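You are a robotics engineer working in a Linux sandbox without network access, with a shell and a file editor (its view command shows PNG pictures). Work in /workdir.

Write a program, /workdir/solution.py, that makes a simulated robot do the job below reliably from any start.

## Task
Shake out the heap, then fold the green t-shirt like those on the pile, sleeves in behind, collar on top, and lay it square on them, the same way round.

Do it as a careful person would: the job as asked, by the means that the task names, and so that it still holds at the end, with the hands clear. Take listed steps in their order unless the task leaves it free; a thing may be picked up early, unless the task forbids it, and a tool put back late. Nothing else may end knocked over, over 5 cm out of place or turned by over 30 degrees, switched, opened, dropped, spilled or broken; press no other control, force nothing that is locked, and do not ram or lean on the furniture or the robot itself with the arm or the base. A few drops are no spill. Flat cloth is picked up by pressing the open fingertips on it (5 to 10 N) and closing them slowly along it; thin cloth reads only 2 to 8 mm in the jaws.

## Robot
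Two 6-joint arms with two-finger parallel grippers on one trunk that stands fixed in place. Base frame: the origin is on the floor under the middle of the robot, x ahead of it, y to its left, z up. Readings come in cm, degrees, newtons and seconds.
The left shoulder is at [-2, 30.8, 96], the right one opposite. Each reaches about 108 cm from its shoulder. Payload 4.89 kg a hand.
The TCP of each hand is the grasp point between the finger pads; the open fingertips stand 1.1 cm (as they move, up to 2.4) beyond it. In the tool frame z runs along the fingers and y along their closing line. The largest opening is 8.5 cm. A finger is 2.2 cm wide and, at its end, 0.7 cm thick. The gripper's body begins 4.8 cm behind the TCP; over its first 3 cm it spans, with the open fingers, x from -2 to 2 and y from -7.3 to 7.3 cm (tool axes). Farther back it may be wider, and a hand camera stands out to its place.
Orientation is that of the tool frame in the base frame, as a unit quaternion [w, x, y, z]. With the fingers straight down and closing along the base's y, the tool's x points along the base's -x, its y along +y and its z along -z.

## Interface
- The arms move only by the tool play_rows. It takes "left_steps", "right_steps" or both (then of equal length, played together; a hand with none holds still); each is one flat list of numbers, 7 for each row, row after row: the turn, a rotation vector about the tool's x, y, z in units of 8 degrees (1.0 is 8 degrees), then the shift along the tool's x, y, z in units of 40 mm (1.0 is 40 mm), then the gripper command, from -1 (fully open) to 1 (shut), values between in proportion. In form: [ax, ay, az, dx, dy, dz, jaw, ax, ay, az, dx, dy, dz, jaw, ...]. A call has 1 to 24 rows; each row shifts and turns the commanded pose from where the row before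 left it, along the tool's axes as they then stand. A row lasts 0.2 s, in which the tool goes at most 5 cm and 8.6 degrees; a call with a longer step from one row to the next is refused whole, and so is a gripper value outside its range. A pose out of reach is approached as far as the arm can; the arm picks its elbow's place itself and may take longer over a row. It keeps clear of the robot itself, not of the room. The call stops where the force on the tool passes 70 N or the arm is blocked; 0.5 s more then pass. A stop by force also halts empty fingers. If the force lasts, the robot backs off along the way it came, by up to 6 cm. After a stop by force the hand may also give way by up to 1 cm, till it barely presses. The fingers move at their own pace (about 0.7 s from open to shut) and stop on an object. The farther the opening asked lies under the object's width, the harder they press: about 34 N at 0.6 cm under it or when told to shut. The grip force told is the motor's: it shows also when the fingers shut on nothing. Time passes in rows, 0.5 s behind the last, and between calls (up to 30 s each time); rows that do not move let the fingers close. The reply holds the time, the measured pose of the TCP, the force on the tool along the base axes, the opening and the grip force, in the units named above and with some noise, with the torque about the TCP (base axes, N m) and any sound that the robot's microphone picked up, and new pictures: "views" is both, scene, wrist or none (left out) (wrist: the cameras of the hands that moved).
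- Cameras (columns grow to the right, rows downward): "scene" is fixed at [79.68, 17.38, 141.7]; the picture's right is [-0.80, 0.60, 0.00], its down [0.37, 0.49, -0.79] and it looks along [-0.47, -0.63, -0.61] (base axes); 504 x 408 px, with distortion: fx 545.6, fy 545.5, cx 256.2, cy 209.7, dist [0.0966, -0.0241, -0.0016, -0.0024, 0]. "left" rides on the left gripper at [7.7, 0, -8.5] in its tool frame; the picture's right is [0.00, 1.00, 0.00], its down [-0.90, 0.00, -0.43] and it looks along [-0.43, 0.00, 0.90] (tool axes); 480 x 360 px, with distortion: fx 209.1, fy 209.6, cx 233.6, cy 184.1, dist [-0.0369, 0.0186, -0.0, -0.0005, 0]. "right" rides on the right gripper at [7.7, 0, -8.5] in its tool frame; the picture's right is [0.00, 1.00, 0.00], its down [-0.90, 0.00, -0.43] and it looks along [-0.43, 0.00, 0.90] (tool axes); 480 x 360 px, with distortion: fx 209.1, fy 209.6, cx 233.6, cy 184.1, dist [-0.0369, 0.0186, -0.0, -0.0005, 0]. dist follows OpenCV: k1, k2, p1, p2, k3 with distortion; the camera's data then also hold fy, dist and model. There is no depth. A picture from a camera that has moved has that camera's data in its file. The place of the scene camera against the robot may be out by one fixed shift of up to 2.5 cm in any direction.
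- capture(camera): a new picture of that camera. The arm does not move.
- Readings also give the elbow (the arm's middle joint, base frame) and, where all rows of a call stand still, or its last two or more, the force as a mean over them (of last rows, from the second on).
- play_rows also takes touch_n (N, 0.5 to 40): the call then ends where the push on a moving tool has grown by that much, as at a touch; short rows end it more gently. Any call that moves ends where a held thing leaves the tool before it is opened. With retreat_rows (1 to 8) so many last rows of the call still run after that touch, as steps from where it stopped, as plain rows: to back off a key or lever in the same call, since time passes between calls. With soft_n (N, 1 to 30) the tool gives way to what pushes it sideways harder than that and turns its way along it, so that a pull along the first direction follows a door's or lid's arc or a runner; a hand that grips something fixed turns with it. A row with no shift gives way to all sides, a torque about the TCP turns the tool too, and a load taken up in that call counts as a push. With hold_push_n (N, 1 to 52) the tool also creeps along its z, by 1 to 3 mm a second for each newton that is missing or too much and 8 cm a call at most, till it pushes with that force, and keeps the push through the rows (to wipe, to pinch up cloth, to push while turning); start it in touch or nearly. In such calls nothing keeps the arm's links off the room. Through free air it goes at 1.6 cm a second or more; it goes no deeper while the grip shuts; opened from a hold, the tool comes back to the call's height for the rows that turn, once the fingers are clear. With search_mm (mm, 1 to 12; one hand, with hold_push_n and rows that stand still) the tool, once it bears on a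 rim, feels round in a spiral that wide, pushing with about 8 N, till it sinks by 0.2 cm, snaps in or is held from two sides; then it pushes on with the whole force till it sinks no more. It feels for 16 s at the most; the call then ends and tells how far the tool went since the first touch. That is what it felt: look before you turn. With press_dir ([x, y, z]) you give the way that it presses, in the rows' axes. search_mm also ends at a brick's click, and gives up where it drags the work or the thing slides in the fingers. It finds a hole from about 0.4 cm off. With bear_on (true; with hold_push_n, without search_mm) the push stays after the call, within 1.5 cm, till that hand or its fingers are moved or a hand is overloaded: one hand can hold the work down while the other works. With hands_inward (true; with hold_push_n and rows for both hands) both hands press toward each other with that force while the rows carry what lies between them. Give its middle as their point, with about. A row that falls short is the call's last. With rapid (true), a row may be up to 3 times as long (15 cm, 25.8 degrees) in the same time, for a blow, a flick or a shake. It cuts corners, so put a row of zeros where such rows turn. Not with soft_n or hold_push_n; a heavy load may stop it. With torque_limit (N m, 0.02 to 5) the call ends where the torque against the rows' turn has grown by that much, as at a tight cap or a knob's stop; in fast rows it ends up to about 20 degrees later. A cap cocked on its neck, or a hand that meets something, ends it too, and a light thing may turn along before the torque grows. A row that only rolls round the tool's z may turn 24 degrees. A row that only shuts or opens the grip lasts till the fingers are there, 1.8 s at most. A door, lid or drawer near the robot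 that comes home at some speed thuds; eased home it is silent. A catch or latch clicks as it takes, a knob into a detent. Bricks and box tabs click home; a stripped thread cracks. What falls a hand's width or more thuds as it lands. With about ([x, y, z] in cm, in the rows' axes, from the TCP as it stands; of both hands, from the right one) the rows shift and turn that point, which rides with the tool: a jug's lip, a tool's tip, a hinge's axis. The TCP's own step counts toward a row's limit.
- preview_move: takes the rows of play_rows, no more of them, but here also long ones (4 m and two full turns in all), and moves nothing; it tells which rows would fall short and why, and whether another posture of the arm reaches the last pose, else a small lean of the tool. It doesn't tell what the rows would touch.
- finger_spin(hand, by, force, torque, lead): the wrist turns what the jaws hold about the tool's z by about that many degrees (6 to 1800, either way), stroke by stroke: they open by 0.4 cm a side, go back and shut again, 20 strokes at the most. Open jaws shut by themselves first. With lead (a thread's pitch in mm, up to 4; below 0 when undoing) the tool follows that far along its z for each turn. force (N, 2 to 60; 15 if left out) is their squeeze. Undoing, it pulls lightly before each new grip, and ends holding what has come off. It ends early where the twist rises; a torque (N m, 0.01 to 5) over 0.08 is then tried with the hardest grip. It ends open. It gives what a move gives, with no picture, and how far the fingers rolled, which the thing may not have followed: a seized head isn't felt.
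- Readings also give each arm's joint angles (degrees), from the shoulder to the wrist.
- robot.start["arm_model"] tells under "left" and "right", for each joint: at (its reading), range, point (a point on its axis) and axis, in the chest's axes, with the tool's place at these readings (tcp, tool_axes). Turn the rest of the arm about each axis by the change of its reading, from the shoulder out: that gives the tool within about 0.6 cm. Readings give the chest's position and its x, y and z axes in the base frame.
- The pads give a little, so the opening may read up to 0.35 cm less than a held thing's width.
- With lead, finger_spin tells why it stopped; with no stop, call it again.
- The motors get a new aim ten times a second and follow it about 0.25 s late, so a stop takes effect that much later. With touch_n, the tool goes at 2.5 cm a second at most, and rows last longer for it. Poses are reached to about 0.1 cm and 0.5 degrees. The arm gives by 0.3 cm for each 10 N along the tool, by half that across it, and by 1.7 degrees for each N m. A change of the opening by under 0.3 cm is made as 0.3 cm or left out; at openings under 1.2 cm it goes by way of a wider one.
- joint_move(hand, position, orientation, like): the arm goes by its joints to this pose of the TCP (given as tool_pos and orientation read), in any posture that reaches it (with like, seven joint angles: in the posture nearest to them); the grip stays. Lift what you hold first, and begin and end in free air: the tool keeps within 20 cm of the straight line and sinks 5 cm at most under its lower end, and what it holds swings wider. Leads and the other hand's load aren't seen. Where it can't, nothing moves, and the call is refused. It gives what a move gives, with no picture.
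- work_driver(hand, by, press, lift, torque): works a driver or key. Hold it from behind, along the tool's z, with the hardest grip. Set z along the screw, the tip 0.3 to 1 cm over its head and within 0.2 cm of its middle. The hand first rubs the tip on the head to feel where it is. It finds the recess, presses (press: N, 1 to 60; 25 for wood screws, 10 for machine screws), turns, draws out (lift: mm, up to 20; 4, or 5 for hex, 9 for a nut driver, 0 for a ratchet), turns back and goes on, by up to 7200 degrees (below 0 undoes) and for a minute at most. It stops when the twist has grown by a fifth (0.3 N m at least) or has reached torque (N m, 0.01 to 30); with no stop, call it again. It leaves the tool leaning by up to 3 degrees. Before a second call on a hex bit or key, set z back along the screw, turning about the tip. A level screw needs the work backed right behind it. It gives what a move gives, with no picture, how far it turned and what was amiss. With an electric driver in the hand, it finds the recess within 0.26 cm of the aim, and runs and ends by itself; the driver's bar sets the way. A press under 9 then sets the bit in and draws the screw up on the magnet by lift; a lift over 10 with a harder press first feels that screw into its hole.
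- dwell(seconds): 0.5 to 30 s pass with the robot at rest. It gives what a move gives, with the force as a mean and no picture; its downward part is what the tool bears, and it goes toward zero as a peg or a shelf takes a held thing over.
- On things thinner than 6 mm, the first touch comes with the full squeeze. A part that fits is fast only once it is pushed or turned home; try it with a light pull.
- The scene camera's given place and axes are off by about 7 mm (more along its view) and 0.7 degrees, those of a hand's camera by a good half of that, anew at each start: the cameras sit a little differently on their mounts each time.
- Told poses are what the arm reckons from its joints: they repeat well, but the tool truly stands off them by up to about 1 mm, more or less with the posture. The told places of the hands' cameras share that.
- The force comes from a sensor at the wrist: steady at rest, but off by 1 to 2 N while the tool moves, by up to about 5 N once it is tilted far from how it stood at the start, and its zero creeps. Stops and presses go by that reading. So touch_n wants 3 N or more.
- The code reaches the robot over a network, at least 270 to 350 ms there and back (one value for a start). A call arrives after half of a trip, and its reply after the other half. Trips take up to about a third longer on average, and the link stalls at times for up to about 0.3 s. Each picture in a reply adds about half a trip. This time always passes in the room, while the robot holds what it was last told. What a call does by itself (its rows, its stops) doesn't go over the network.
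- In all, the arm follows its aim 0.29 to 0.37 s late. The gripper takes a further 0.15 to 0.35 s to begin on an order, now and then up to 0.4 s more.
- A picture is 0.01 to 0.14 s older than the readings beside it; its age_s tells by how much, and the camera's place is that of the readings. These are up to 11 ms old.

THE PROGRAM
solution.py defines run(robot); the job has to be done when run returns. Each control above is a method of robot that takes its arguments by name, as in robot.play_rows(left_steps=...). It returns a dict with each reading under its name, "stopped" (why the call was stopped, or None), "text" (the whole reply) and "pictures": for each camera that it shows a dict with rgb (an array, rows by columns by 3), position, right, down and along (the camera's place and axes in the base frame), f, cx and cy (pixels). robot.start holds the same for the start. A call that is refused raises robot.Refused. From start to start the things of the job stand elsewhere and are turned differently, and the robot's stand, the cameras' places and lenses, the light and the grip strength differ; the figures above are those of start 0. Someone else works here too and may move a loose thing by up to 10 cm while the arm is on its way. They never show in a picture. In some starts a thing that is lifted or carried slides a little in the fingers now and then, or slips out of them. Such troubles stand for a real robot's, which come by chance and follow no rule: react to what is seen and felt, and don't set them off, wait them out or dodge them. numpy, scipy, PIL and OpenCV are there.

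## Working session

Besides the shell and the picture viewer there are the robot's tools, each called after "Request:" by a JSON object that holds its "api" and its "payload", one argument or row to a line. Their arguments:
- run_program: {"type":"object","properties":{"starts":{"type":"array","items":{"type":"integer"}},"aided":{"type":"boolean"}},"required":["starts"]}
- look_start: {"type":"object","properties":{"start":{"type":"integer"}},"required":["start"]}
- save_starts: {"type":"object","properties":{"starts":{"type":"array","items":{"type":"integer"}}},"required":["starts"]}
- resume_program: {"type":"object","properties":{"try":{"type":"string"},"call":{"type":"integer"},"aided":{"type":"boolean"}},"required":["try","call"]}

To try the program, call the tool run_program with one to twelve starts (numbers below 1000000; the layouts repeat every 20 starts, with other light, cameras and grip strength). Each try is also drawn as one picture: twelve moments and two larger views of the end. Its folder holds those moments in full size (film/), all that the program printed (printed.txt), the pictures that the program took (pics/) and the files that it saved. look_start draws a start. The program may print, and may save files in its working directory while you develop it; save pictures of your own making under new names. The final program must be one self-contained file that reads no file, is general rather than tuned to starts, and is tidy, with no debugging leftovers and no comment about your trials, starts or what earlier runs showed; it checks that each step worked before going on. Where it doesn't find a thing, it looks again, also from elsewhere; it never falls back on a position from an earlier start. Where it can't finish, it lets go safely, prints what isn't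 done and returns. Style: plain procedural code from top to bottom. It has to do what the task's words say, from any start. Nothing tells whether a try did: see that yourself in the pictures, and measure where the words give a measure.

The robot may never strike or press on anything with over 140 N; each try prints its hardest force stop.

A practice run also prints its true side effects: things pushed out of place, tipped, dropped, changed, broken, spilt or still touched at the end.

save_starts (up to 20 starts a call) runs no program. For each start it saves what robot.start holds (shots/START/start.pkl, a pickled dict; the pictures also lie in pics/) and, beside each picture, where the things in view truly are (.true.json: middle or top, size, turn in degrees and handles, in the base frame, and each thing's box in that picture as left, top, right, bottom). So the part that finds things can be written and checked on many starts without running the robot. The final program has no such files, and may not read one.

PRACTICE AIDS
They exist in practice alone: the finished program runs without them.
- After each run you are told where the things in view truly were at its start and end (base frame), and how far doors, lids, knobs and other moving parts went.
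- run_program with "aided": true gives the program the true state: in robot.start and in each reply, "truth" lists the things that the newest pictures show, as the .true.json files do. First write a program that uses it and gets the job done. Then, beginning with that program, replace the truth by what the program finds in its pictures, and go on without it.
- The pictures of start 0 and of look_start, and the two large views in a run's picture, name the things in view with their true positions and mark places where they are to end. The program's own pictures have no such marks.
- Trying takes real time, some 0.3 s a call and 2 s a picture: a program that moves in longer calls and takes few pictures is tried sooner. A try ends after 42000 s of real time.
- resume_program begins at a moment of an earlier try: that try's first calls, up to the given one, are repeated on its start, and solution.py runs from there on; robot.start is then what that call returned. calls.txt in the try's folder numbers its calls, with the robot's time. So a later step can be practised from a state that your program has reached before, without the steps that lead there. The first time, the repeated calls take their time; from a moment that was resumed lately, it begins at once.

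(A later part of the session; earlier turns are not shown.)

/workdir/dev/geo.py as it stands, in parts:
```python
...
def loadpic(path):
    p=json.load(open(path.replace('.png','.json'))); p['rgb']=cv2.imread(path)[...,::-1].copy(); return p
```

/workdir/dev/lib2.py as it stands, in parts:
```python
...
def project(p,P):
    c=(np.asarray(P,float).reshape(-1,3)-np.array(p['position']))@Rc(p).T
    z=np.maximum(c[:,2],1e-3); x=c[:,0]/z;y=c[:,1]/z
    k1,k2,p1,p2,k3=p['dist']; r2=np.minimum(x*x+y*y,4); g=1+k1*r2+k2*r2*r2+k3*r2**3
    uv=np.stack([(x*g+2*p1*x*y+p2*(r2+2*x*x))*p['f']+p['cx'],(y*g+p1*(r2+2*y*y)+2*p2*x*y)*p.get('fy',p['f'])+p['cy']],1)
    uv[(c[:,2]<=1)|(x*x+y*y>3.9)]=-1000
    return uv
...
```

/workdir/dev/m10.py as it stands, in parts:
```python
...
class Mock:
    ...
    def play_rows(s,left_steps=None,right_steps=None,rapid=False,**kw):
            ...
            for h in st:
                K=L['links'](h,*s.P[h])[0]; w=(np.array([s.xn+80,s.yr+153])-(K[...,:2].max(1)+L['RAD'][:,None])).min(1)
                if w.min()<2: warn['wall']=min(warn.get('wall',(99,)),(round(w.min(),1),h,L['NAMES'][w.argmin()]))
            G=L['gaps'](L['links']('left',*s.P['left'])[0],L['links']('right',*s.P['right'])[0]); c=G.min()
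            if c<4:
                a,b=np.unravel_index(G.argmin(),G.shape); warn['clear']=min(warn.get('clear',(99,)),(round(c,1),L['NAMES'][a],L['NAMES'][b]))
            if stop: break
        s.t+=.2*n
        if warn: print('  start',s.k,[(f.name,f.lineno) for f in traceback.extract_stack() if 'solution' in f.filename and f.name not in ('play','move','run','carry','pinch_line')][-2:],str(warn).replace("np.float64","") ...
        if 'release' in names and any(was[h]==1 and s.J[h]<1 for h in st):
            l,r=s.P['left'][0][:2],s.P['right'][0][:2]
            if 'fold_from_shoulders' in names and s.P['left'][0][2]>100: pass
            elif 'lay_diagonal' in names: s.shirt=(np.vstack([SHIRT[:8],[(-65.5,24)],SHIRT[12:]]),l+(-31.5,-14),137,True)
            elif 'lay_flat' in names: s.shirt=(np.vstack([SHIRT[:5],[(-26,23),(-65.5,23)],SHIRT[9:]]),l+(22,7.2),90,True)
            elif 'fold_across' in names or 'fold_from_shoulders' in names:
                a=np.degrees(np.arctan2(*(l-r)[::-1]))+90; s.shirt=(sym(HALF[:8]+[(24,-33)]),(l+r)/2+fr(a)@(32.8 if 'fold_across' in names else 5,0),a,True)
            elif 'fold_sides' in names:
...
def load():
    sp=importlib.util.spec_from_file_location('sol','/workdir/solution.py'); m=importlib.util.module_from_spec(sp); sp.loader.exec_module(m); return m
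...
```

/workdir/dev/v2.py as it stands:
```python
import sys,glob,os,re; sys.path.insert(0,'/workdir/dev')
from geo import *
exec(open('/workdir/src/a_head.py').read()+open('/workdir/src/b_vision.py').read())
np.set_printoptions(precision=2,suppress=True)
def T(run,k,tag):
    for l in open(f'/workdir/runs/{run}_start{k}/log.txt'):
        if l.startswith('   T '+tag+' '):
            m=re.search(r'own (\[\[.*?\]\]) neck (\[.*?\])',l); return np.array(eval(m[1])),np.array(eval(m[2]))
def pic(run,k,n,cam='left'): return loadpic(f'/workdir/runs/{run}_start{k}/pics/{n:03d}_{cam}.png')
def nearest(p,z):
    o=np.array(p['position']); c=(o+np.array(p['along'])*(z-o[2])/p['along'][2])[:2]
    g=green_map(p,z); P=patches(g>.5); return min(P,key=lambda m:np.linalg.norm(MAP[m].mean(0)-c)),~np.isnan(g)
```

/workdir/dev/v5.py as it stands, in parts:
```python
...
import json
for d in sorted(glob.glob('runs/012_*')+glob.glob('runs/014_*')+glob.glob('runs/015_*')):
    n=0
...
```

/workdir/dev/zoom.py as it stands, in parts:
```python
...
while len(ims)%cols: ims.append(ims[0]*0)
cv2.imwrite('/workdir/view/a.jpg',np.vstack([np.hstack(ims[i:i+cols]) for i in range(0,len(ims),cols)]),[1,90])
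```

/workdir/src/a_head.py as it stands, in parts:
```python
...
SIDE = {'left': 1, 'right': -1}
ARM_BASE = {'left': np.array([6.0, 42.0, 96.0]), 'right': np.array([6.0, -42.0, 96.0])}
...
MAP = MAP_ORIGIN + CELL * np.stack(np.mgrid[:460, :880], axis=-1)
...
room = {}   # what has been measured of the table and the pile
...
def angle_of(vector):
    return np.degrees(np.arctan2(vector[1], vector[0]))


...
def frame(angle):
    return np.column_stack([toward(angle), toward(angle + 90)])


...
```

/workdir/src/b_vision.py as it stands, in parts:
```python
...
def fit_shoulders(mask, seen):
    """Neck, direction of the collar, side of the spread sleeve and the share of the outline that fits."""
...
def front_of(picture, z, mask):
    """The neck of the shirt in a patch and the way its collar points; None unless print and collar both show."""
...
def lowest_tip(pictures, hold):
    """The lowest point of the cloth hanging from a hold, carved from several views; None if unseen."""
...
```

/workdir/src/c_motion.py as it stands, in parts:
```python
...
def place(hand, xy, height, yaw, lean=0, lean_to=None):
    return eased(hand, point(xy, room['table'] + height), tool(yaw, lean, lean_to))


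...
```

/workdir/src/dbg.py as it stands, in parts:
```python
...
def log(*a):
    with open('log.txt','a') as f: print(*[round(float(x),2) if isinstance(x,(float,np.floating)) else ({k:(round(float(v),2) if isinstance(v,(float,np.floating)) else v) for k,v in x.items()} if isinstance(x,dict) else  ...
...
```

```bash
cd /workdir && python3 - <<'E'
import json,glob
seen=set()
for f in sorted(glob.glob('shots/*/pics/*.true.json')):
    for t in json.load(open(f))['things']:
        if t['name'] not in seen:
            seen.add(t['name']); print(f,t)
E
ls shots/0 shots | head -30
```

```text
shots/0/pics/000_left.true.json {'name': 'green t-shirt', 'centre': [56.3, -37.7, 78.1], 'corners': [[44.7, -31.7, 74.5], [47.4, -44.1, 79.4], [67.4, -46.2, 75.5], [64.2, -25.7, 74.2]], 'top_z': 86.2, 'own_corners': [[69.4, -39.4, 74.3], [54.5, -39.9, 74.2], [67.2, -28.4, 74.2], [64.0, -45.4, 74.1]], 'lies_open': 0.13, 'neck': [43.7, -33.6, 74.7], 'box': [11, 105, 145, 213]}
shots/1/pics/000_left.true.json {'name': 'folded green t-shirt', 'centre': [63.9, 58.4, 77.8], 'size': [28.6, 37.2, 2.0], 'yaw': -75.0, 'tilt': 0, 'foot_top_z': [76.9, 78.8], 'box': [349, 64, 484, 260]}
shots/10/pics/000_left.true.json {'name': 'shirt board', 'centre': [55.0, 65.0, 74.4], 'size': [31.0, 38.0, 0.9], 'yaw': -108.0, 'tilt': 0, 'foot_top_z': [74.0, 74.9], 'box': [269, -2, 409, 233]}
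shots:
0
1
10
11
12
13
14
15
16
17
18
19
2
3
4
5
6
7
8
9

shots/0:
pics
start.pkl
```

View /workdir/runs/015_start12/pics/156_left.png

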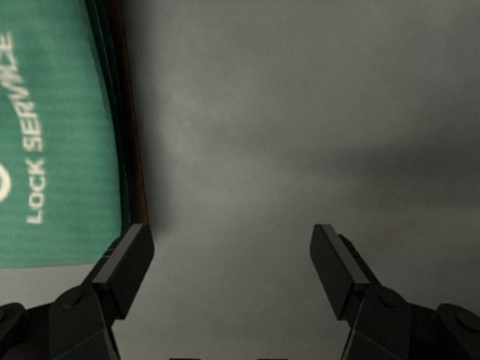

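```bash
cd /workdir && cat > /tmp/l.py <<'E'
exec(open('src/a_head.py').read()+open('src/c_motion.py').read())
np.set_printoptions(precision=2,suppress=True)
room.update(table=74,walls=np.array([110,130]))
for k,(r,l) in {8:((44.1,39.2,133.2),(43.3,67,133.2)),16:((49.5,33,134),(48.6,63,134)),6:((46,33,134.8),(45,60.6,134.8)),12:((45.8,28.9,135.3),(45,57.5,135)),1:((44.8,28.5,134.5),(45.4,55.9,134))}.items():
    for dx,h in ((0,0),(7,-8),(26,-26),(0,-47)):
        o=[]
        for hand,p,yaw in (('right',r,90),('left',l,270)):
            P,R=place(hand,np.array(p[:2])+(dx,0),p[2]+h-74,yaw,15,-90*SIDE[hand]); o+=[R[:,2],R[:,1]]
        print(k,h,'right fingers',o[0],'closing',o[1],'left',o[2],o[3])
E
python3 /tmp/l.py
```

```text
8 0 right fingers [ 0.18  0.7  -0.69] closing [-0.98  0.05 -0.2 ] left [ 0.   -0.26 -0.97] [ 1. -0.  0.]
8 -8 right fingers [ 0.23  0.62 -0.75] closing [-0.97  0.05 -0.25] left [ 0.   -0.26 -0.97] [ 1. -0.  0.]
8 -26 right fingers [ 0.44  0.64 -0.63] closing [-0.9   0.29 -0.34] left [ 0.   -0.26 -0.97] [ 1. -0.  0.]
8 -47 right fingers [ 0.    0.26 -0.97] closing [-1.  0.  0.] left [ 0.   -0.26 -0.97] [ 1. -0.  0.]
16 0 right fingers [ 0.23  0.62 -0.75] closing [-0.97  0.05 -0.25] left [ 0.   -0.26 -0.97] [ 1. -0.  0.]
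16 -8 right fingers [ 0.28  0.54 -0.79] closing [-0.95  0.05 -0.3 ] left [ 0.   -0.26 -0.97] [ 1. -0.  0.]
16 -26 right fingers [ 0.45  0.6  -0.66] closing [-0.89  0.28 -0.35] left [ 0.   -0.26 -0.97] [ 1. -0.  0.]
16 -47 right fingers [ 0.    0.26 -0.97] closing [-1.  0.  0.] left [ 0.   -0.26 -0.97] [ 1. -0.  0.]
6 0 right fingers [ 0.18  0.63 -0.76] closing [-0.98  0.04 -0.2 ] left [ 0.   -0.26 -0.97] [ 1. -0.  0.]
6 -8 right fingers [ 0.19  0.54 -0.82] closing [-0.98  0.03 -0.2 ] left [ 0.   -0.26 -0.97] [ 1. -0.  0.]
6 -26 right fingers [ 0.32  0.58 -0.75] closing [-0.93  0.07 -0.35] left [ 0.   -0.26 -0.97] [ 1. -0.  0.]
6 -47 right fingers [ 0.    0.26 -0.97] closing [-1.  0.  0.] left [ 0.   -0.26 -0.97] [ 1. -0.  0.]
12 0 right fingers [ 0.24  0.5  -0.83] closing [-0.97  0.03 -0.26] left [ 0.   -0.26 -0.97] [ 1. -0.  0.]
12 -8 right fingers [ 0.1   0.5  -0.86] closing [-0.99  0.01 -0.1 ] left [ 0.   -0.26 -0.97] [ 1. -0.  0.]
12 -26 right fingers [ 0.28  0.5  -0.82] closing [-0.95  0.04 -0.31] left [ 0.   -0.26 -0.97] [ 1. -0.  0.]
12 -47 right fingers [ 0.    0.26 -0.97] closing [-1.  0.  0.] left [ 0.   -0.26 -0.97] [ 1. -0.  0.]
1 0 right fingers [ 0.1   0.54 -0.83] closing [-0.99  0.02 -0.1 ] left [ 0.   -0.26 -0.97] [ 1. -0.  0.]
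1 -8 right fingers [ 0.1   0.45 -0.89] closing [-0.99  0.01 -0.1 ] left [ 0.   -0.26 -0.97] [ 1. -0.  0.]
1 -26 right fingers [ 0.24  0.45 -0.86] closing [-0.97  0.03 -0.26] left [ 0.   -0.26 -0.97] [ 1. -0.  0.]
1 -47 right fingers [ 0.    0.26 -0.97] closing [-1.  0.  0.] left [ 0.   -0.26 -0.97] [ 1. -0.  0.]
```

```bash
cd /workdir && cat > dev/v6.py <<'E'
exec(open('/workdir/dev/v2.py').read())
for k,ns in {12:(111,131,154),6:(98,121,145),8:(96,119,145),16:(97,120,149),1:(94,117,141),14:(97,117,144)}.items():
    L=[l for l in open(f'runs/015_start{k}/log.txt') if l.startswith('pinched')]
    P=[np.array([eval(x) for x in re.findall(r'[lr] (\[.*?\])',l)])[:,:2] for l in L]
    p=pic('015',k,ns[0]); m,seen=nearest(p,74.8); n,a=front_of(p,74.8,m); loc=(MAP[m]-n)@frame(a); f=fit_shoulders(m,seen)
    def ext(v): c=loc[np.abs(loc[:,1]-v)<1,0]; return (round(c.min(),1),round(c.max(),1)) if len(c) else None
    print(k,'flat ang',round(a,1),round(f[1],1),'dn',f[0]-n,'pinch',((P[2]-n)@frame(a)).ravel(),'hem',*[ext(v)[0] for v in (-13,0,13)],'sides',np.round(np.percentile(loc[np.abs(loc[:,0]+33)<1,1],[0,100]),1))
    p=pic('015',k,ns[1]); m,_=nearest(p,75.2); n,a=front_of(p,75.2,m); loc=(MAP[m]-n)@frame(a)
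    print('   half ang',round(a,1),'fold',*[ext(v)[0] for v in (-13,0,13)],'top',*[ext(v)[1] for v in (-22,-18,-13,0,13,18,22)],'pinch',((P[3]-n)@frame(a)).ravel())
E
python3 dev/v6.py | sed 's/np.float64//g'
```

```text
12 flat ang 89.0 90.7 dn [-0.59 -0.36] pinch [-32.6  -21.19 -31.4   19.89] hem -65.5 -65.4 -64.4 sides [-23.4  22.3]
   half ang -89.4 fold -33.6 -33.0 -32.1 top -1.9 -1.1 -0.3 1.0 1.4 1.0 0.3 pinch [-31.69 -14.47  -3.99 -14.91]
6 flat ang 88.7 90.3 dn [-0.79 -0.36] pinch [-32.66 -20.92 -31.92  18.94] hem -66.2 -66.2 -66.0 sides [-23.2  21.5]
   half ang -91.8 fold -33.2 -32.7 -32.3 top -2.7 -1.1 -0.5 0.6 0.5 0.1 -0.8 pinch [-30.96 -15.04  -4.13 -14.81]
8 flat ang 92.7 94.9 dn [-1.26 -0.72] pinch [-32.2  -20.26 -31.54  18.11] hem -64.8 -64.2 -63.3 sides [-22.7  20.7]
   half ang -94.8 fold -33.0 -32.6 -32.0 top -5.0 -1.5 -0.7 0.2 0.2 -0.2 -1.0 pinch [-30.44 -16.67  -3.46 -14.51]
16 flat ang 89.6 90.8 dn [-0.31 -0.73] pinch [-32.96 -19.78 -30.74  18.25] hem -65.5 -64.5 -63.9 sides [-22.3  20.7]
   half ang -92.5 fold -32.0 -31.9 -30.9 top -26.4 0.7 1.0 2.2 3.2 3.4 3.5 pinch [-29.82 -14.28  -0.6  -10.78]
1 flat ang 90.0 91.5 dn [-0.56 -0.46] pinch [-32.58 -20.4  -31.9   19.32] hem -65.4 -65.1 -64.1 sides [-22.8  21.7]
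   half ang -94.1 fold -32.3 -32.3 -32.1 top -7.8 -1.3 0.1 1.2 0.8 -0.5 -4.1 pinch [-30.08 -13.91  -3.57 -13.72]
14 flat ang 87.6 85.2 dn [-1.02 -0.54] pinch [-29.55 -18.33 -30.94  18.28] hem -64.7 -65.6 -64.4 sides [-20.4  20.7]
   half ang -93.1 fold -30.7 -31.3 -31.3 top -5.5 -0.4 2.8 3.9 2.8 1.5 0.5 pinch [-28.64 -15.67   1.19 -12.17]
```

```bash
cd /workdir && for k in 0 1 3 6 8 9 11 12 13 14 16 19; do echo "== $k"; awk '/^HALF/{f=1} f' runs/015_start$k/log.txt | grep -E "^slack|^pinched|^over|^laid" | sed -E 's/\[[^]]*\]//g' ; done; for k in 013_start*; do :; done; for d in runs/013_*; do echo == $d; grep -E "^slack|^pinched" $d/log.txt | tail -n +3| sed -E 's/\[[^]]*\]//g;s/ t [0-9.]+//;s/  F//g' | tr '\n' ';' | cut -c1-600; echo; done
```

```text
== 0
slack t 244.7 | l  F gap 0.72 g 15.7 | r  F gap 0.51 g 6.5
pinched t 249.5 | l  F gap 0.72 g 16.0 | r  F gap 0.39 g 22.6
over t 260.5 | l  F gap 0.72 g 15.1 | r  F gap 0.39 g 22.6
laid t 271.0 | l  F gap 0.72 g 15.8 | r  F gap 0.39 g 22.4
== 1
pinched t 286.0 | l  F gap 0.36 g 32.6 | r  F gap 0.4 g 32.5
over t 296.6 | l  F gap 0.32 g 32.8 | r  F gap 0.36 g 32.9
laid t 306.5 | l  F gap 0.36 g 32.7 | r  F gap 0.36 g 32.8
== 3
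slack t 257.2 | l  F gap 0.76 g 4.4 | r  F gap 0.53 g 19.6
pinched t 262.2 | l  F gap 0.49 g 19.7 | r  F gap 0.53 g 19.6
over t 273.4 | l  F gap 0.43 g 19.8 | r  F gap 0.53 g 20.2
laid t 283.0 | l  F gap 0.43 g 19.6 | r  F gap 0.53 g 20.2
== 6
pinched t 289.0 | l  F gap 0.41 g 44.4 | r  F gap 0.64 g 17.5
over t 299.5 | l  F gap 0.35 g 44.5 | r  F gap 0.64 g 17.2
laid t 309.1 | l  F gap 0.35 g 44.7 | r  F gap 0.64 g 16.1
== 8
slack t 289.2 | l  F gap 0.77 g 8.7 | r  F gap 0.65 g 8.8
pinched t 293.6 | l  F gap 0.6 g 33.6 | r  F gap 0.53 g 33.7
over t 304.9 | l  F gap 0.6 g 34.3 | r  F gap 0.53 g 33.6
laid t 314.6 | l  F gap 0.6 g 33.7 | r  F gap 0.53 g 33.9
== 9
pinched t 245.1 | l  F gap 0.64 g 21.2 | r  F gap 0.43 g 35.8
over t 255.9 | l  F gap 0.64 g 20.3 | r  F gap 0.41 g 35.8
laid t 266.6 | l  F gap 0.64 g 19.8 | r  F gap 0.43 g 35.7
== 11
slack t 259.0 | l  F gap 0.68 g 10.9 | r  F gap 0.68 g 7.1
slack t 268.0 | l  F gap 0.65 g 13.9 | r  F gap 0.41 g 29.4
pinched t 271.5 | l  F gap 0.59 g 22.7 | r  F gap 0.41 g 30.1
over t 282.5 | l  F gap 0.56 g 22.7 | r  F gap 0.36 g 29.7
laid t 292.3 | l  F gap 0.59 g 23.1 | r  F gap 0.36 g 30.1
== 12
pinched t 310.3 | l  F gap 0.65 g 17.5 | r  F gap 0.68 g 19.7
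over t 320.7 | l  F gap 0.65 g 16.6 | r  F gap 0.65 g 19.4
laid t 330.5 | l  F gap 0.65 g 16.9 | r  F gap 0.65 g 19.0
== 13
slack t 245.2 | l  F gap 0.53 g 19.2 | r  F gap 0.6 g 12.7
pinched t 249.3 | l  F gap 0.53 g 19.0 | r  F gap 0.4 g 28.7
over t 260.1 | l  F gap 0.47 g 18.2 | r  F gap 0.4 g 28.6
laid t 269.7 | l  F gap 0.53 g 18.1 | r  F gap 0.4 g 29.1
== 14
slack t 288.5 | l  F gap 0.48 g 5.8 | r  F gap 0.44 g 4.4
pinched t 293.4 | l  F gap 0.32 g 36.9 | r  F gap 0.32 g 28.6
over t 304.0 | l  F gap 0.32 g 36.8 | r  F gap 0.32 g 29.2
laid t 313.9 | l  F gap 0.32 g 36.8 | r  F gap 0.32 g 29.1
== 16
slack t 275.6 | l  F gap 0.63 g 13.1 | r  F gap 0.48 g 21.6
slack t 284.3 | l  F gap 0.61 g 10.5 | r  F gap 0.48 g 21.8
pinched t 292.0 | l  F gap 0.61 g 11.3 | r  F gap 0.48 g 22.2
over t 302.4 | l  F gap 0.53 g 21.7 | r  F gap 0.44 g 21.6
laid t 312.1 | l  F gap 0.57 g 21.4 | r  F gap 0.44 g 21.9
== 19
pinched t 237.0 | l  F gap 0.69 g 17.4 | r  F gap 0.76 g 14.0
over t 247.7 | l  F gap 0.69 g 17.7 | r  F gap 0.71 g 13.5
laid t 257.6 | l  F gap 0.69 g 17.4 | r  F gap 0.71 g 12.6
== runs/013_start0
pinched | l gap 0.24 g 32.2 | r gap 0.21 g 33.7;pinched | l gap 0.24 g 31.0 | r gap 0.39 g 33.9;slack | l gap 0.51 g 6.3 | r gap 0.63 g 15.2;pinched | l gap 0.39 g 23.3 | r gap 0.63 g 14.9;

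== runs/013_start1
pinched | l gap 0.36 g 21.5 | r gap 0.4 g 31.5;pinched | l gap 0.36 g 20.5 | r gap 0.25 g 32.7;slack | l gap 0.43 g 33.1 | r gap 0.4 g 9.9;pinched | l gap 0.43 g 32.8 | r gap 0.36 g 23.9;slack | l gap 0.36 g 9.0 | r gap 0.0 g 23.8;pinched | l gap 0.29 g 28.5 | r gap 0.0 g 24.2;pinched | l gap 0.29 g 28.9 | r gap 0.14 g 32.7;

== runs/013_start11
pinched | l gap 0.36 g 29.4 | r gap 0.27 g 29.3;slack | l gap 0.36 g 30.2 | r gap 0.44 g 9.0;pinched | l gap 0.36 g 29.6 | r gap 0.36 g 19.5;pinched | l gap 0.48 g 29.8 | r gap 0.48 g 30.0;

== runs/013_start12
pinched | l gap 0.32 g 17.2 | r gap 0.4 g 22.2;pinched | l gap 0.32 g 18.0 | r gap 0.43 g 24.6;slack | l gap 0.83 g 7.6 | r gap 0.68 g 16.4;slack | l gap 0.65 g 10.3 | r gap 0.68 g 17.0;pinched | l gap 0.61 g 12.2 | r gap 0.68 g 17.2;

== runs/013_start13
pinched | l gap 0.33 g 28.5 | r gap 0.4 g 29.1;pinched | l gap 0.75 g 21.2 | r gap 0.75 g 17.6;

== runs/013_start14
pinched | l gap 0.32 g 44.7 | r gap 0.4 g 41.3;pinched | l gap 0.32 g 45.0 | r gap 0.32 g 44.7;pinched | l gap 0.64 g 17.3 | r gap 0.68 g 20.6;

== runs/013_start15
pinched | l gap 0.36 g 31.4 | r gap 0.2 g 31.4;slack | l gap 0.32 g 32.3 | r gap 0.44 g 10.5;pinched | l gap 0.32 g 31.9 | r gap 0.4 g 29.1;slack | l gap 0.8 g 27.4 | r gap 0.72 g 10.1;pinched | l gap 0.76 g 27.4 | r gap 0.64 g 16.5;pinched | l gap 0.84 g 30.3 | r gap 0.44 g 31.4;

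== runs/013_start16
slack | l gap 0.36 g 13.7 | r gap 0.27 g 20.5;slack | l gap 0.4 g 5.5 | r gap 0.27 g 20.8;pinched | l gap 0.36 g 14.4 | r gap 0.27 g 20.6;

== runs/013_start19

== runs/013_start3
pinched | l gap 0.36 g 19.8 | r gap 0.26 g 19.4;pinched | l gap 0.36 g 20.0 | r gap 0.36 g 20.3;slack | l gap 0.76 g 14.6 | r gap 0.69 g 11.5;slack | l gap 0.76 g 14.4 | r gap 0.63 g 11.8;pinched | l gap 0.76 g 14.3 | r gap 0.63 g 12.0;slack | l gap 0.63 g 6.7 | r gap 0.79 g 15.9;pinched | l gap 0.49 g 19.6 | r gap 0.79 g 15.8;

== runs/013_start6
pinched | l gap 0.35 g 39.5 | r gap 0.2 g 44.9;

== runs/013_start9
slack | l gap 0.52 g 7.3 | r gap 0.41 g 30.5;pinched | l gap 0.36 g 25.0 | r gap 0.41 g 30.3;
```

```bash
cd /workdir && python3 - <<'E'
import glob,re
for d in sorted(glob.glob('runs/00[4-8]_*')+glob.glob('runs/01[1-5]_*')):
    try: L=open(d+'/log.txt').read().splitlines()
    except: continue
    rows=[]
    for l in L:
        m=re.findall(r'\| ([lr]) \[([^\]]*)\].*?gap ([0-9.\-]+) g ([0-9.\-]+)',l)
        if len(m)==2: rows.append((l.split(' t ')[0],m))
    for i,(tag,m) in enumerate(rows):
        if tag.startswith('slack'): continue
        for j,(h,p,gap,g) in enumerate(m):
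            if .1<float(gap)<1.1 and float(g)<11 and ('pinch' in tag or 'grasp' in tag):
                print(d[5:],h,tag,gap,g,'->',[(t[:10],mm[j][2],mm[j][3]) for t,mm in rows[i+1:i+4]])
E
grep -h RES runs/010_*/log.txt | cut -c1-150 | head -80
```

```text
006_start12 l pinched 0.61 3.3 -> [('high', '0.58', '2.6'), ('air grasp', '0.58', '2.4'), ('spread', '0.36', '24.6')]
006_start12 l air grasp 0.58 2.4 -> [('spread', '0.36', '24.6'), ('shaken', '0.36', '25.1'), ('laid', '0.36', '24.5')]
006_start16 r air grasp 0.32 4.6 -> [('spread', '0.4', '6.5'), ('shaken', '0.4', '5.7'), ('laid', '0.4', '5.1')]
006_start18 l pinched 0.56 7.5 -> [('high', '0.56', '6.6'), ('air grasp', '0.56', '6.4'), ('spread', '0.45', '35.9')]
006_start18 l air grasp 0.56 6.4 -> [('spread', '0.45', '35.9'), ('shaken', '0.45', '35.5'), ('laid', '0.45', '34.5')]
006_start18 r air grasp 0.63 5.2 -> [('spread', '0.73', '8.3'), ('shaken', '0.73', '7.9'), ('laid', '0.73', '8.1')]
006_start19 r air grasp 0.28 8.7 -> [('spread', '0.28', '9.1'), ('shaken', '0.28', '8.9'), ('laid', '0.28', '8.3')]
006_start6 l air grasp 0.52 10.5 -> [('spread', '0.52', '10.1'), ('shaken', '0.52', '10.5'), ('laid', '0.52', '9.8')]
006_start6 r air grasp 0.32 9.0 -> [('spread', '0.32', '9.7'), ('shaken', '0.32', '9.5'), ('laid', '0.32', '8.9')]
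007_start12 l pinched 0.61 3.5 -> [('high', '0.32', '24.9'), ('air grasp', '0.32', '24.4'), ('spread', '0.32', '25.0')]
007_start12 r air grasp 0.29 4.9 -> [('spread', '0.29', '4.5'), ('laid', '0.29', '4.4'), ('pinched', '0.29', '3.9')]
007_start12 l pinched 0.43 4.5 -> [('side hold', '0.4', '3.4'), ('laid far', '0.4', '3.3'), ('look far f', '8.53', '0.0')]
007_start12 r pinched 0.29 3.9 -> [('side hold', '0.29', '4.2'), ('laid far', '0.29', '5.0'), ('look far f', '8.53', '0.0')]
007_start14 l pinched 0.36 4.4 -> [('side hold', '0.2', '44.6'), ('laid far', '0.2', '45.2'), ('look far f', '8.53', '0.0')]
007_start14 r pinched 0.48 5.6 -> [('look near ', '8.53', '0.1'), ('pinched', '0.64', '20.2'), ('look cross', '8.53', '0.0')]
007_start15 l pinched 0.52 7.4 -> [('high', '0.48', '5.7'), ('air grasp', '0.48', '5.7'), ('spread', '0.48', '6.6')]
007_start15 l air grasp 0.48 5.7 -> [('spread', '0.48', '6.6'), ('laid', '0.48', '6.8'), ('pinched', '0.24', '31.9')]
007_start16 l pinched 0.32 5.9 -> []
007_start18 l pinched 0.59 10.9 -> [('high', '0.49', '35.7'), ('air grasp', '0.49', '36.1'), ('spread', '0.49', '36.2')]
007_start18 r pinched 0.35 9.2 -> [('look near ', '8.5', '0.0'), ('pinched', '0.94', '35.2'), ('look cross', '8.5', '0.1')]
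007_start19 l pinched 0.6 6.6 -> [('placed', '0.36', '20.6')]
007_start3 l pinched 0.4 6.9 -> [('side hold', '0.36', '5.9'), ('laid far', '0.36', '6.3'), ('look far f', '8.48', '0.1')]
007_start7 l pinched 0.59 3.1 -> [('high', '0.0', '17.0'), ('air grasp', '0.0', '16.9'), ('spread', '0.0', '17.4')]
008_start0 r pinched 0.48 6.9 -> [('fold hang', '0.48', '7.0'), ('z laid', '0.48', '6.9'), ('look strip', '8.52', '0.0')]
008_start1 l pinched 0.5 7.9 -> [('high', '0.47', '6.7'), ('air grasp', '0.47', '6.6'), ('spread', '0.47', '7.1')]
008_start1 l air grasp 0.47 6.6 -> [('spread', '0.47', '7.1'), ('laid', '0.47', '6.6'), ('pinched', '0.32', '29.2')]
008_start1 r air grasp 0.36 5.5 -> [('spread', '0.32', '4.7'), ('laid', '0.32', '5.0'), ('pinched', '0.32', '5.3')]
008_start1 r pinched 0.32 5.3 -> [('side hold', '0.32', '5.1'), ('flat', '0.32', '4.7'), ('pinched', '0.32', '7.1')]
008_start1 r pinched 0.32 7.1 -> [('fold hang', '0.29', '5.3'), ('z laid', '0.29', '6.1'), ('look strip', '8.53', '0.0')]
008_start11 l pinched 0.65 4.1 -> [('high', '0.0', '21.7'), ('LOST left ', '0.0', '21.7')]
008_start12 l pinched 0.61 4.9 -> [('high', '0.58', '3.8'), ('air grasp', '0.58', '3.3'), ('spread', '0.58', '4.0')]
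008_start12 l air grasp 0.58 3.3 -> [('spread', '0.58', '4.0'), ('laid', '0.58', '4.0'), ('pinched', '0.32', '22.7')]
008_start12 r air grasp 0.32 5.1 -> [('spread', '0.32', '4.8'), ('laid', '0.32', '4.4'), ('pinched', '0.32', '5.1')]
008_start12 r pinched 0.32 5.1 -> [('side hold', '0.32', '4.5'), ('flat', '0.32', '4.9'), ('pinched', '0.29', '6.5')]
008_start12 r pinched 0.29 6.5 -> [('fold hang', '0.25', '6.2'), ('z laid', '0.25', '6.0'), ('look strip', '8.53', '0.0')]
008_start14 l pinched 0.28 10.8 -> [('side hold', '0.28', '10.4'), ('flat', '0.28', '10.2'), ('pinched', '0.28', '9.8')]
008_start14 l pinched 0.28 9.8 -> [('fold hang', '0.28', '10.7'), ('z laid', '0.28', '10.0'), ('look strip', '8.53', '0.0')]
008_start14 r pinched 0.2 10.2 -> [('fold hang', '0.2', '10.2'), ('z laid', '0.2', '10.0'), ('look strip', '8.53', '0.0')]
008_start14 l pinched 0.28 10.4 -> [('package up', '0.28', '10.0'), ('over pile', '0.28', '9.6'), ('placed', '0.28', '9.9')]
008_start14 r pinched 0.48 9.0 -> [('package up', '0.24', '45.0'), ('over pile', '0.24', '44.3'), ('placed', '0.24', '44.5')]
008_start15 l pinched 0.6 6.7 -> [('high', '0.56', '5.4'), ('air grasp', '0.56', '4.8'), ('spread', '0.56', '4.9')]
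008_start15 l air grasp 0.56 4.8 -> [('spread', '0.56', '4.9'), ('laid', '0.56', '4.3'), ('pinched', '0.44', '10.7')]
008_start15 l pinched 0.44 10.7 -> [('side hold', '0.4', '9.8'), ('flat', '0.4', '10.1'), ('pinched', '0.4', '9.8')]
008_start15 l pinched 0.4 9.8 -> [('fold hang', '0.4', '9.4'), ('z laid', '0.4', '9.4'), ('look strip', '8.52', '0.1')]
008_start18 r pinched 0.49 6.4 -> [('fold hang', '0.45', '6.1'), ('z laid', '0.45', '5.6'), ('look strip', '8.5', '0.1')]
008_start19 l pinched 0.84 8.7 -> [('package up', '0.8', '7.5'), ('over pile', '0.76', '6.6'), ('placed', '0.76', '6.7')]
008_start3 r pinched 0.33 2.9 -> [('fold hang', '0.26', '2.3'), ('z laid', '0.26', '2.5'), ('look strip', '8.48', '0.1')]
008_start3 r pinched 0.49 4.6 -> [('package up', '0.23', '19.8'), ('over pile', '0.23', '19.6'), ('placed', '0.23', '19.8')]
008_start6 l pinched 0.55 6.6 -> [('high', '0.55', '5.9'), ('air grasp', '0.55', '5.5'), ('spread', '0.55', '6.5')]
008_start6 l air grasp 0.55 5.5 -> [('spread', '0.55', '6.5'), ('laid', '0.55', '5.4'), ('pinched', '0.35', '44.4')]
008_start9 l pinched 0.64 4.6 -> [('high', '0.41', '35.4'), ('air grasp', '0.41', '35.8'), ('spread', '0.41', '36.2')]
008_start9 r pinched 0.28 6.8 -> [('fold hang', '0.28', '6.5'), ('z laid', '0.28', '6.9'), ('look strip', '8.53', '0.0')]
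008_start9 l pinched 0.52 6.0 -> [('package up', '0.52', '5.5'), ('over pile', '0.48', '4.7'), ('placed', '0.48', '4.0')]
008_start9 r pinched 0.32 5.0 -> [('package up', '0.28', '3.9'), ('over pile', '0.32', '3.7'), ('placed', '0.28', '4.1')]
RES slant 25 from [63.9 58.4] 15.0 want [-4.4 11.1] -7.5 err [-0.1  0.2] 0.5 [([59.9, 70.0], -83.0)] [59.4 69.7] -82.0
RES slant 25 from [59.4 69.7] 8.0 want [ -0.4 -36.7] -16.0 err [ 0.2 -0.3] 1.0 [([59.7, 32.9], -98.0)] [59.2 32.7] -97.0
RES slant 25 from [59.2 32.7] -7.0 want [ 4.7 25.7] 22.0 err [-0.4 -0.1] 0.0 [([64.0, 58.7], -75.0)] [63.5 58.3] -75.0
RES slant 25 from [45.7 70.2] -8.0 want [ 4.6 14.3] 4.0 err [-0.4  0.3] 1.0 [([50.6, 85.0], -94.0)] [50.  84.8] -93.0
RES slant 25 from [50.  84.8] -3.0 want [  5.  -36.8] -5.0 err [ 0.1 -0.6] 1.0 [([55.7, 47.5], -98.0)] [55.1 47.4] -97.0
RES slant 25 from [55.1 47.4] -7.0 want [-9.4 22.8] -1.0 err [2.7 0. ] 0.0 [([49.0, 70.4], -98.0)] [48.4 70.2] -98.0
RES slant 25 from [48.4 70.2] -8.0 want [-2.7  0. ] 0.0 err [-1.   0.1] 1.0 [([45.2, 70.5], -98.0)] [44.7 70.3] -97.0
RES slant 25 from [59.1 38.8] 17.0 want [-2.1 18.2] -8.5 err [-0.   0.2] 0.5 [([57.5, 57.5], -82.0)] [57.  57.2] -81.0
RES slant 25 from [57.  57.2] 9.0 want [ -2.  -39.2] -17.0 err [ 0.3 -0.5] 1.0 [([55.9, 17.6], -98.0)] [55.3 17.5] -97.0
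RES slant 25 from [55.3 17.5] -7.0 want [ 3.8 21.3] 24.0 err [-0.3 -0.1] 1.0 [([59.2, 39.1], -73.0)] [58.8 38.7] -72.0
RES slant 35 from [57.9 67.2] 20.0 want [-1.4  6.8] -10.0 err [-0.4  0.2] 1.0 [([56.6, 74.5], -80.0)] [56.1 74.2] -79.0
RES slant 35 from [56.1 74.2] 11.0 want [ -1.1 -36.7] -19.0 err [ 0.3 -0.5] 1.0 [([55.9, 37.1], -98.0)] [55.3 37. ] -97.0
RES slant 35 from [55.3 37. ] -7.0 want [ 2.6 30.2] 27.0 err [-0.3 -0.2] 0.0 [([58.0, 67.3], -70.0)] [57.6 67. ] -70.0
RES slant 25 from [65.3 61.4] -19.0 want [-5.1 12.6] 9.5 err [ 3.4 -0.4] 0.5 [([64.1, 73.7], -100.0)] [63.5 73.6] -99.0
RES slant 25 from [63.5 73.6] -9.0 want [-3.4  0.4] -0.5 err [-1.  -0.2] 0.5 [([59.7, 73.9], -99.0)] [59.1 73.8] -99.0
RES slant 25 from [59.1 73.8] -9.0 want [ -0.1 -36.3] 1.0 err [ 0.1 -0.6] 1.0 [([59.7, 37.1], -98.0)] [59.1 36.9] -97.0
RES slant 25 from [59.1 36.9] -7.0 want [ 6.2 24.5] -12.0 err [0.  0.3] 0.0 [([65.8, 61.7], -109.0)] [65.3 61.7] -109.0
RES slant 45 from [44.2 64.1] 5.0 want [ 5.4 10.9] -2.5 err [-0.7  0.3] 0.5 [([49.4, 75.5], -87.0)] [48.9 75.3] -87.0
RES slant 45 from [48.9 75.3] 3.0 want [  6.1 -36.8] -11.0 err [ 0.1 -0.5] 1.0 [([55.6, 38.2], -98.0)] [55.1 38. ] -97.0
RES slant 45 from [55.1 38. ] -7.0 want [-10.9  26.1] 12.0 err [ 1.9 -0.2] -3.0 [([46.8, 63.8], -90.0)] [46.1 63.9] -88.0
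RES slant 25 from [49.7 80. ] 13.0 want [ 2.6 10.5] -6.5 err [-0.6  0.1] 0.5 [([52.2, 90.9], -84.0)] [51.7 90.6] -83.0
RES slant 25 from [51.7 90.6] 7.0 want [  3.3 -36.6] -15.0 err [ 0.  -0.5] 1.0 [([55.6, 53.6], -98.0)] [55.  53.5] -97.0
RES slant 25 from [55.  53.5] -7.0 want [-5.3 26.5] 20.0 err [0.  0.1] 0.0 [([50.2, 80.4], -77.0)] [49.7 80.1] -77.0
RES slant 35 from [47.1 56. ] 11.0 want [3.9 8. ] -5.5 err [-0.9  0.1] 0.5 [([50.6, 64.4], -85.0)] [50.1 64.1] -84.0
RES slant 35 from [50.1 64.1] 6.0 want [  4.9 -36.6] -14.0 err [-0.1 -0.6] 1.0 [([55.5, 27.0], -98.0)] [54.9 26.9] -97.0
RES slant 35 from [54.9 26.9] -7.0 want [-7.8 29.1] 18.0 err [-0.2  0.1] 1.0 [([47.4, 56.4], -79.0)] [46.9 56.1] -78.0
```

```bash
cd /workdir && cat > dev/v7.py <<'E'
exec(open('/workdir/dev/v2.py').read())
room['table']=74
E=[];ims=[]
for d in sorted(glob.glob('runs/013_*')+glob.glob('runs/015_*')):
    L=open(d+'/log.txt').read()
    m=re.search(r'T hang own (\[\[.*?\]\])',L)
    if not m: continue
    own=np.array(eval(m[1])); hold=np.array(eval(re.search(r'high t .*? l (\[.*?\])',L)[1]))
    fs=[f for f in sorted(glob.glob(d+'/pics/*right.json')) if abs(json.load(open(f))['along'][2])<.85][:3]
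    P=[loadpic(f[:-5]+'.png') for f in fs]
    tip=lowest_tip(P,hold)
    yaw=angle_of(hold[:2]-ARM_BASE['right'][:2])
    e=np.r_[(tip-own[0])[:2]@frame(yaw),(tip-own[0])[2]]
    print(d[5:],'true-hold',own[0]-hold,'err along/side/up',e,'other',own[3]-own[0])
    E.append(e)
    if np.linalg.norm(e)>3.3:
        for p in P:
            im=p['rgb'][...,::-1].copy()
            for q,c in ((own[0],(0,0,255)),(tip,(0,255,255))): cv2.circle(im,tuple(int(v) for v in project(p,q)[0]),3,c,-1)
            cv2.putText(im,d[5:],(3,14),0,.5,(0,255,255),1); ims.append(im[:260,60:420])
print(np.median(E,0),np.std(E,0))
cv2.imwrite('view/a.jpg',np.vstack([np.hstack(ims[i:i+3]) for i in range(0,len(ims),3)]))
E
python3 dev/v7.py
```

```text
013_start0 true-hold [ -6.75  -2.49 -74.94] err along/side/up [ 0.85 -0.51 -0.2 ] other [9.6 9.5 6.9]
013_start1 true-hold [ -0.15  -7.13 -74.59] err along/side/up [2.31 0.66 0.4 ] other [ 0.9 13.7  7.1]
013_start11 true-hold [ -0.8   -5.95 -74.86] err along/side/up [2.26 0.35 0.2 ] other [-2.9 12.1  6.3]
013_start12 true-hold [ -2.21  -7.28 -74.18] err along/side/up [3.1  0.26 0.5 ] other [ 5.  13.4  6.7]
013_start13 true-hold [  4.95  -6.48 -74.77] err along/side/up [0.92 0.02 0.7 ] other [-5.8 15.5  7.5]
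013_start14 true-hold [ -2.47  -7.83 -74.83] err along/side/up [2.88 0.59 0.2 ] other [ 6.8 13.   6.7]
013_start15 true-hold [  4.    -7.39 -73.99] err along/side/up [8.98 3.46 0.5 ] other [-4.9 14.6  6.6]
013_start16 true-hold [  2.56  -7.49 -75.42] err along/side/up [1.98 0.9  0.4 ] other [-2.1 14.8  6.9]
013_start19 true-hold [ -2.48  -5.68 -74.9 ] err along/side/up [1.85 0.32 0.2 ] other [ 1.3 12.5  6.5]
013_start3 true-hold [  1.39 -11.02 -74.46] err along/side/up [ 2.83  2.01 -0.1 ] other [ 2.4 17.9  7.1]
013_start6 true-hold [ -4.1   -4.47 -74.83] err along/side/up [ 0.89 -0.34 -0.3 ] other [ 5.8 11.4  6.7]
013_start9 true-hold [ -3.06  -7.23 -73.19] err along/side/up [2.49 0.19 1.6 ] other [ 6.9 12.   6.7]
015_start0 true-hold [ -3.28  -6.41 -75.01] err along/side/up [ 2.82  0.41 -0.1 ] other [ 6.6 12.6  7. ]
015_start1 true-hold [  2.45  -7.83 -74.52] err along/side/up [2.93 0.93 0.4 ] other [-0.5 15.2  7.1]
015_start11 true-hold [ -0.68  -6.46 -74.95] err along/side/up [2.93 0.47 0.2 ] other [ 0.8 12.1  6.3]
015_start12 true-hold [  0.87  -8.63 -72.92] err along/side/up [2.64 0.89 0.3 ] other [ 2.3 16.1  6.5]
015_start13 true-hold [  6.62  -4.68 -74.62] err along/side/up [-0.01  0.04  0.7 ] other [-6.8 13.3  7.3]
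015_start14 true-hold [ -5.38  -4.37 -75.25] err along/side/up [ 1.2  -0.22  0.2 ] other [11.1  8.4  6.6]
015_start16 true-hold [  3.63  -7.12 -75.53] err along/side/up [2.43 1.3  0.8 ] other [-2.9 15.3  7.1]
015_start19 true-hold [ -1.06  -8.2  -74.92] err along/side/up [3.13 0.83 0.2 ] other [ 2.6 15.2  6.4]
015_start3 true-hold [ -2.2   -9.08 -74.88] err along/side/up [2.79 1.24 0.2 ] other [ 6.8 16.6  7.1]
015_start6 true-hold [  1.46  -8.45 -74.15] err along/side/up [2.33 0.97 0.  ] other [ 1.7 15.8  6.9]
015_start8 true-hold [ -1.23  -7.4  -75.02] err along/side/up [ 3.48  1.57 -0.2 ] other [ 4.  13.9  7. ]
015_start9 true-hold [ -1.25 -10.39 -73.06] err along/side/up [2.49 0.62 1.5 ] other [ 6.4 15.3  6.6]
[2.49 0.6  0.2 ] [1.6  0.82 0.46]
```

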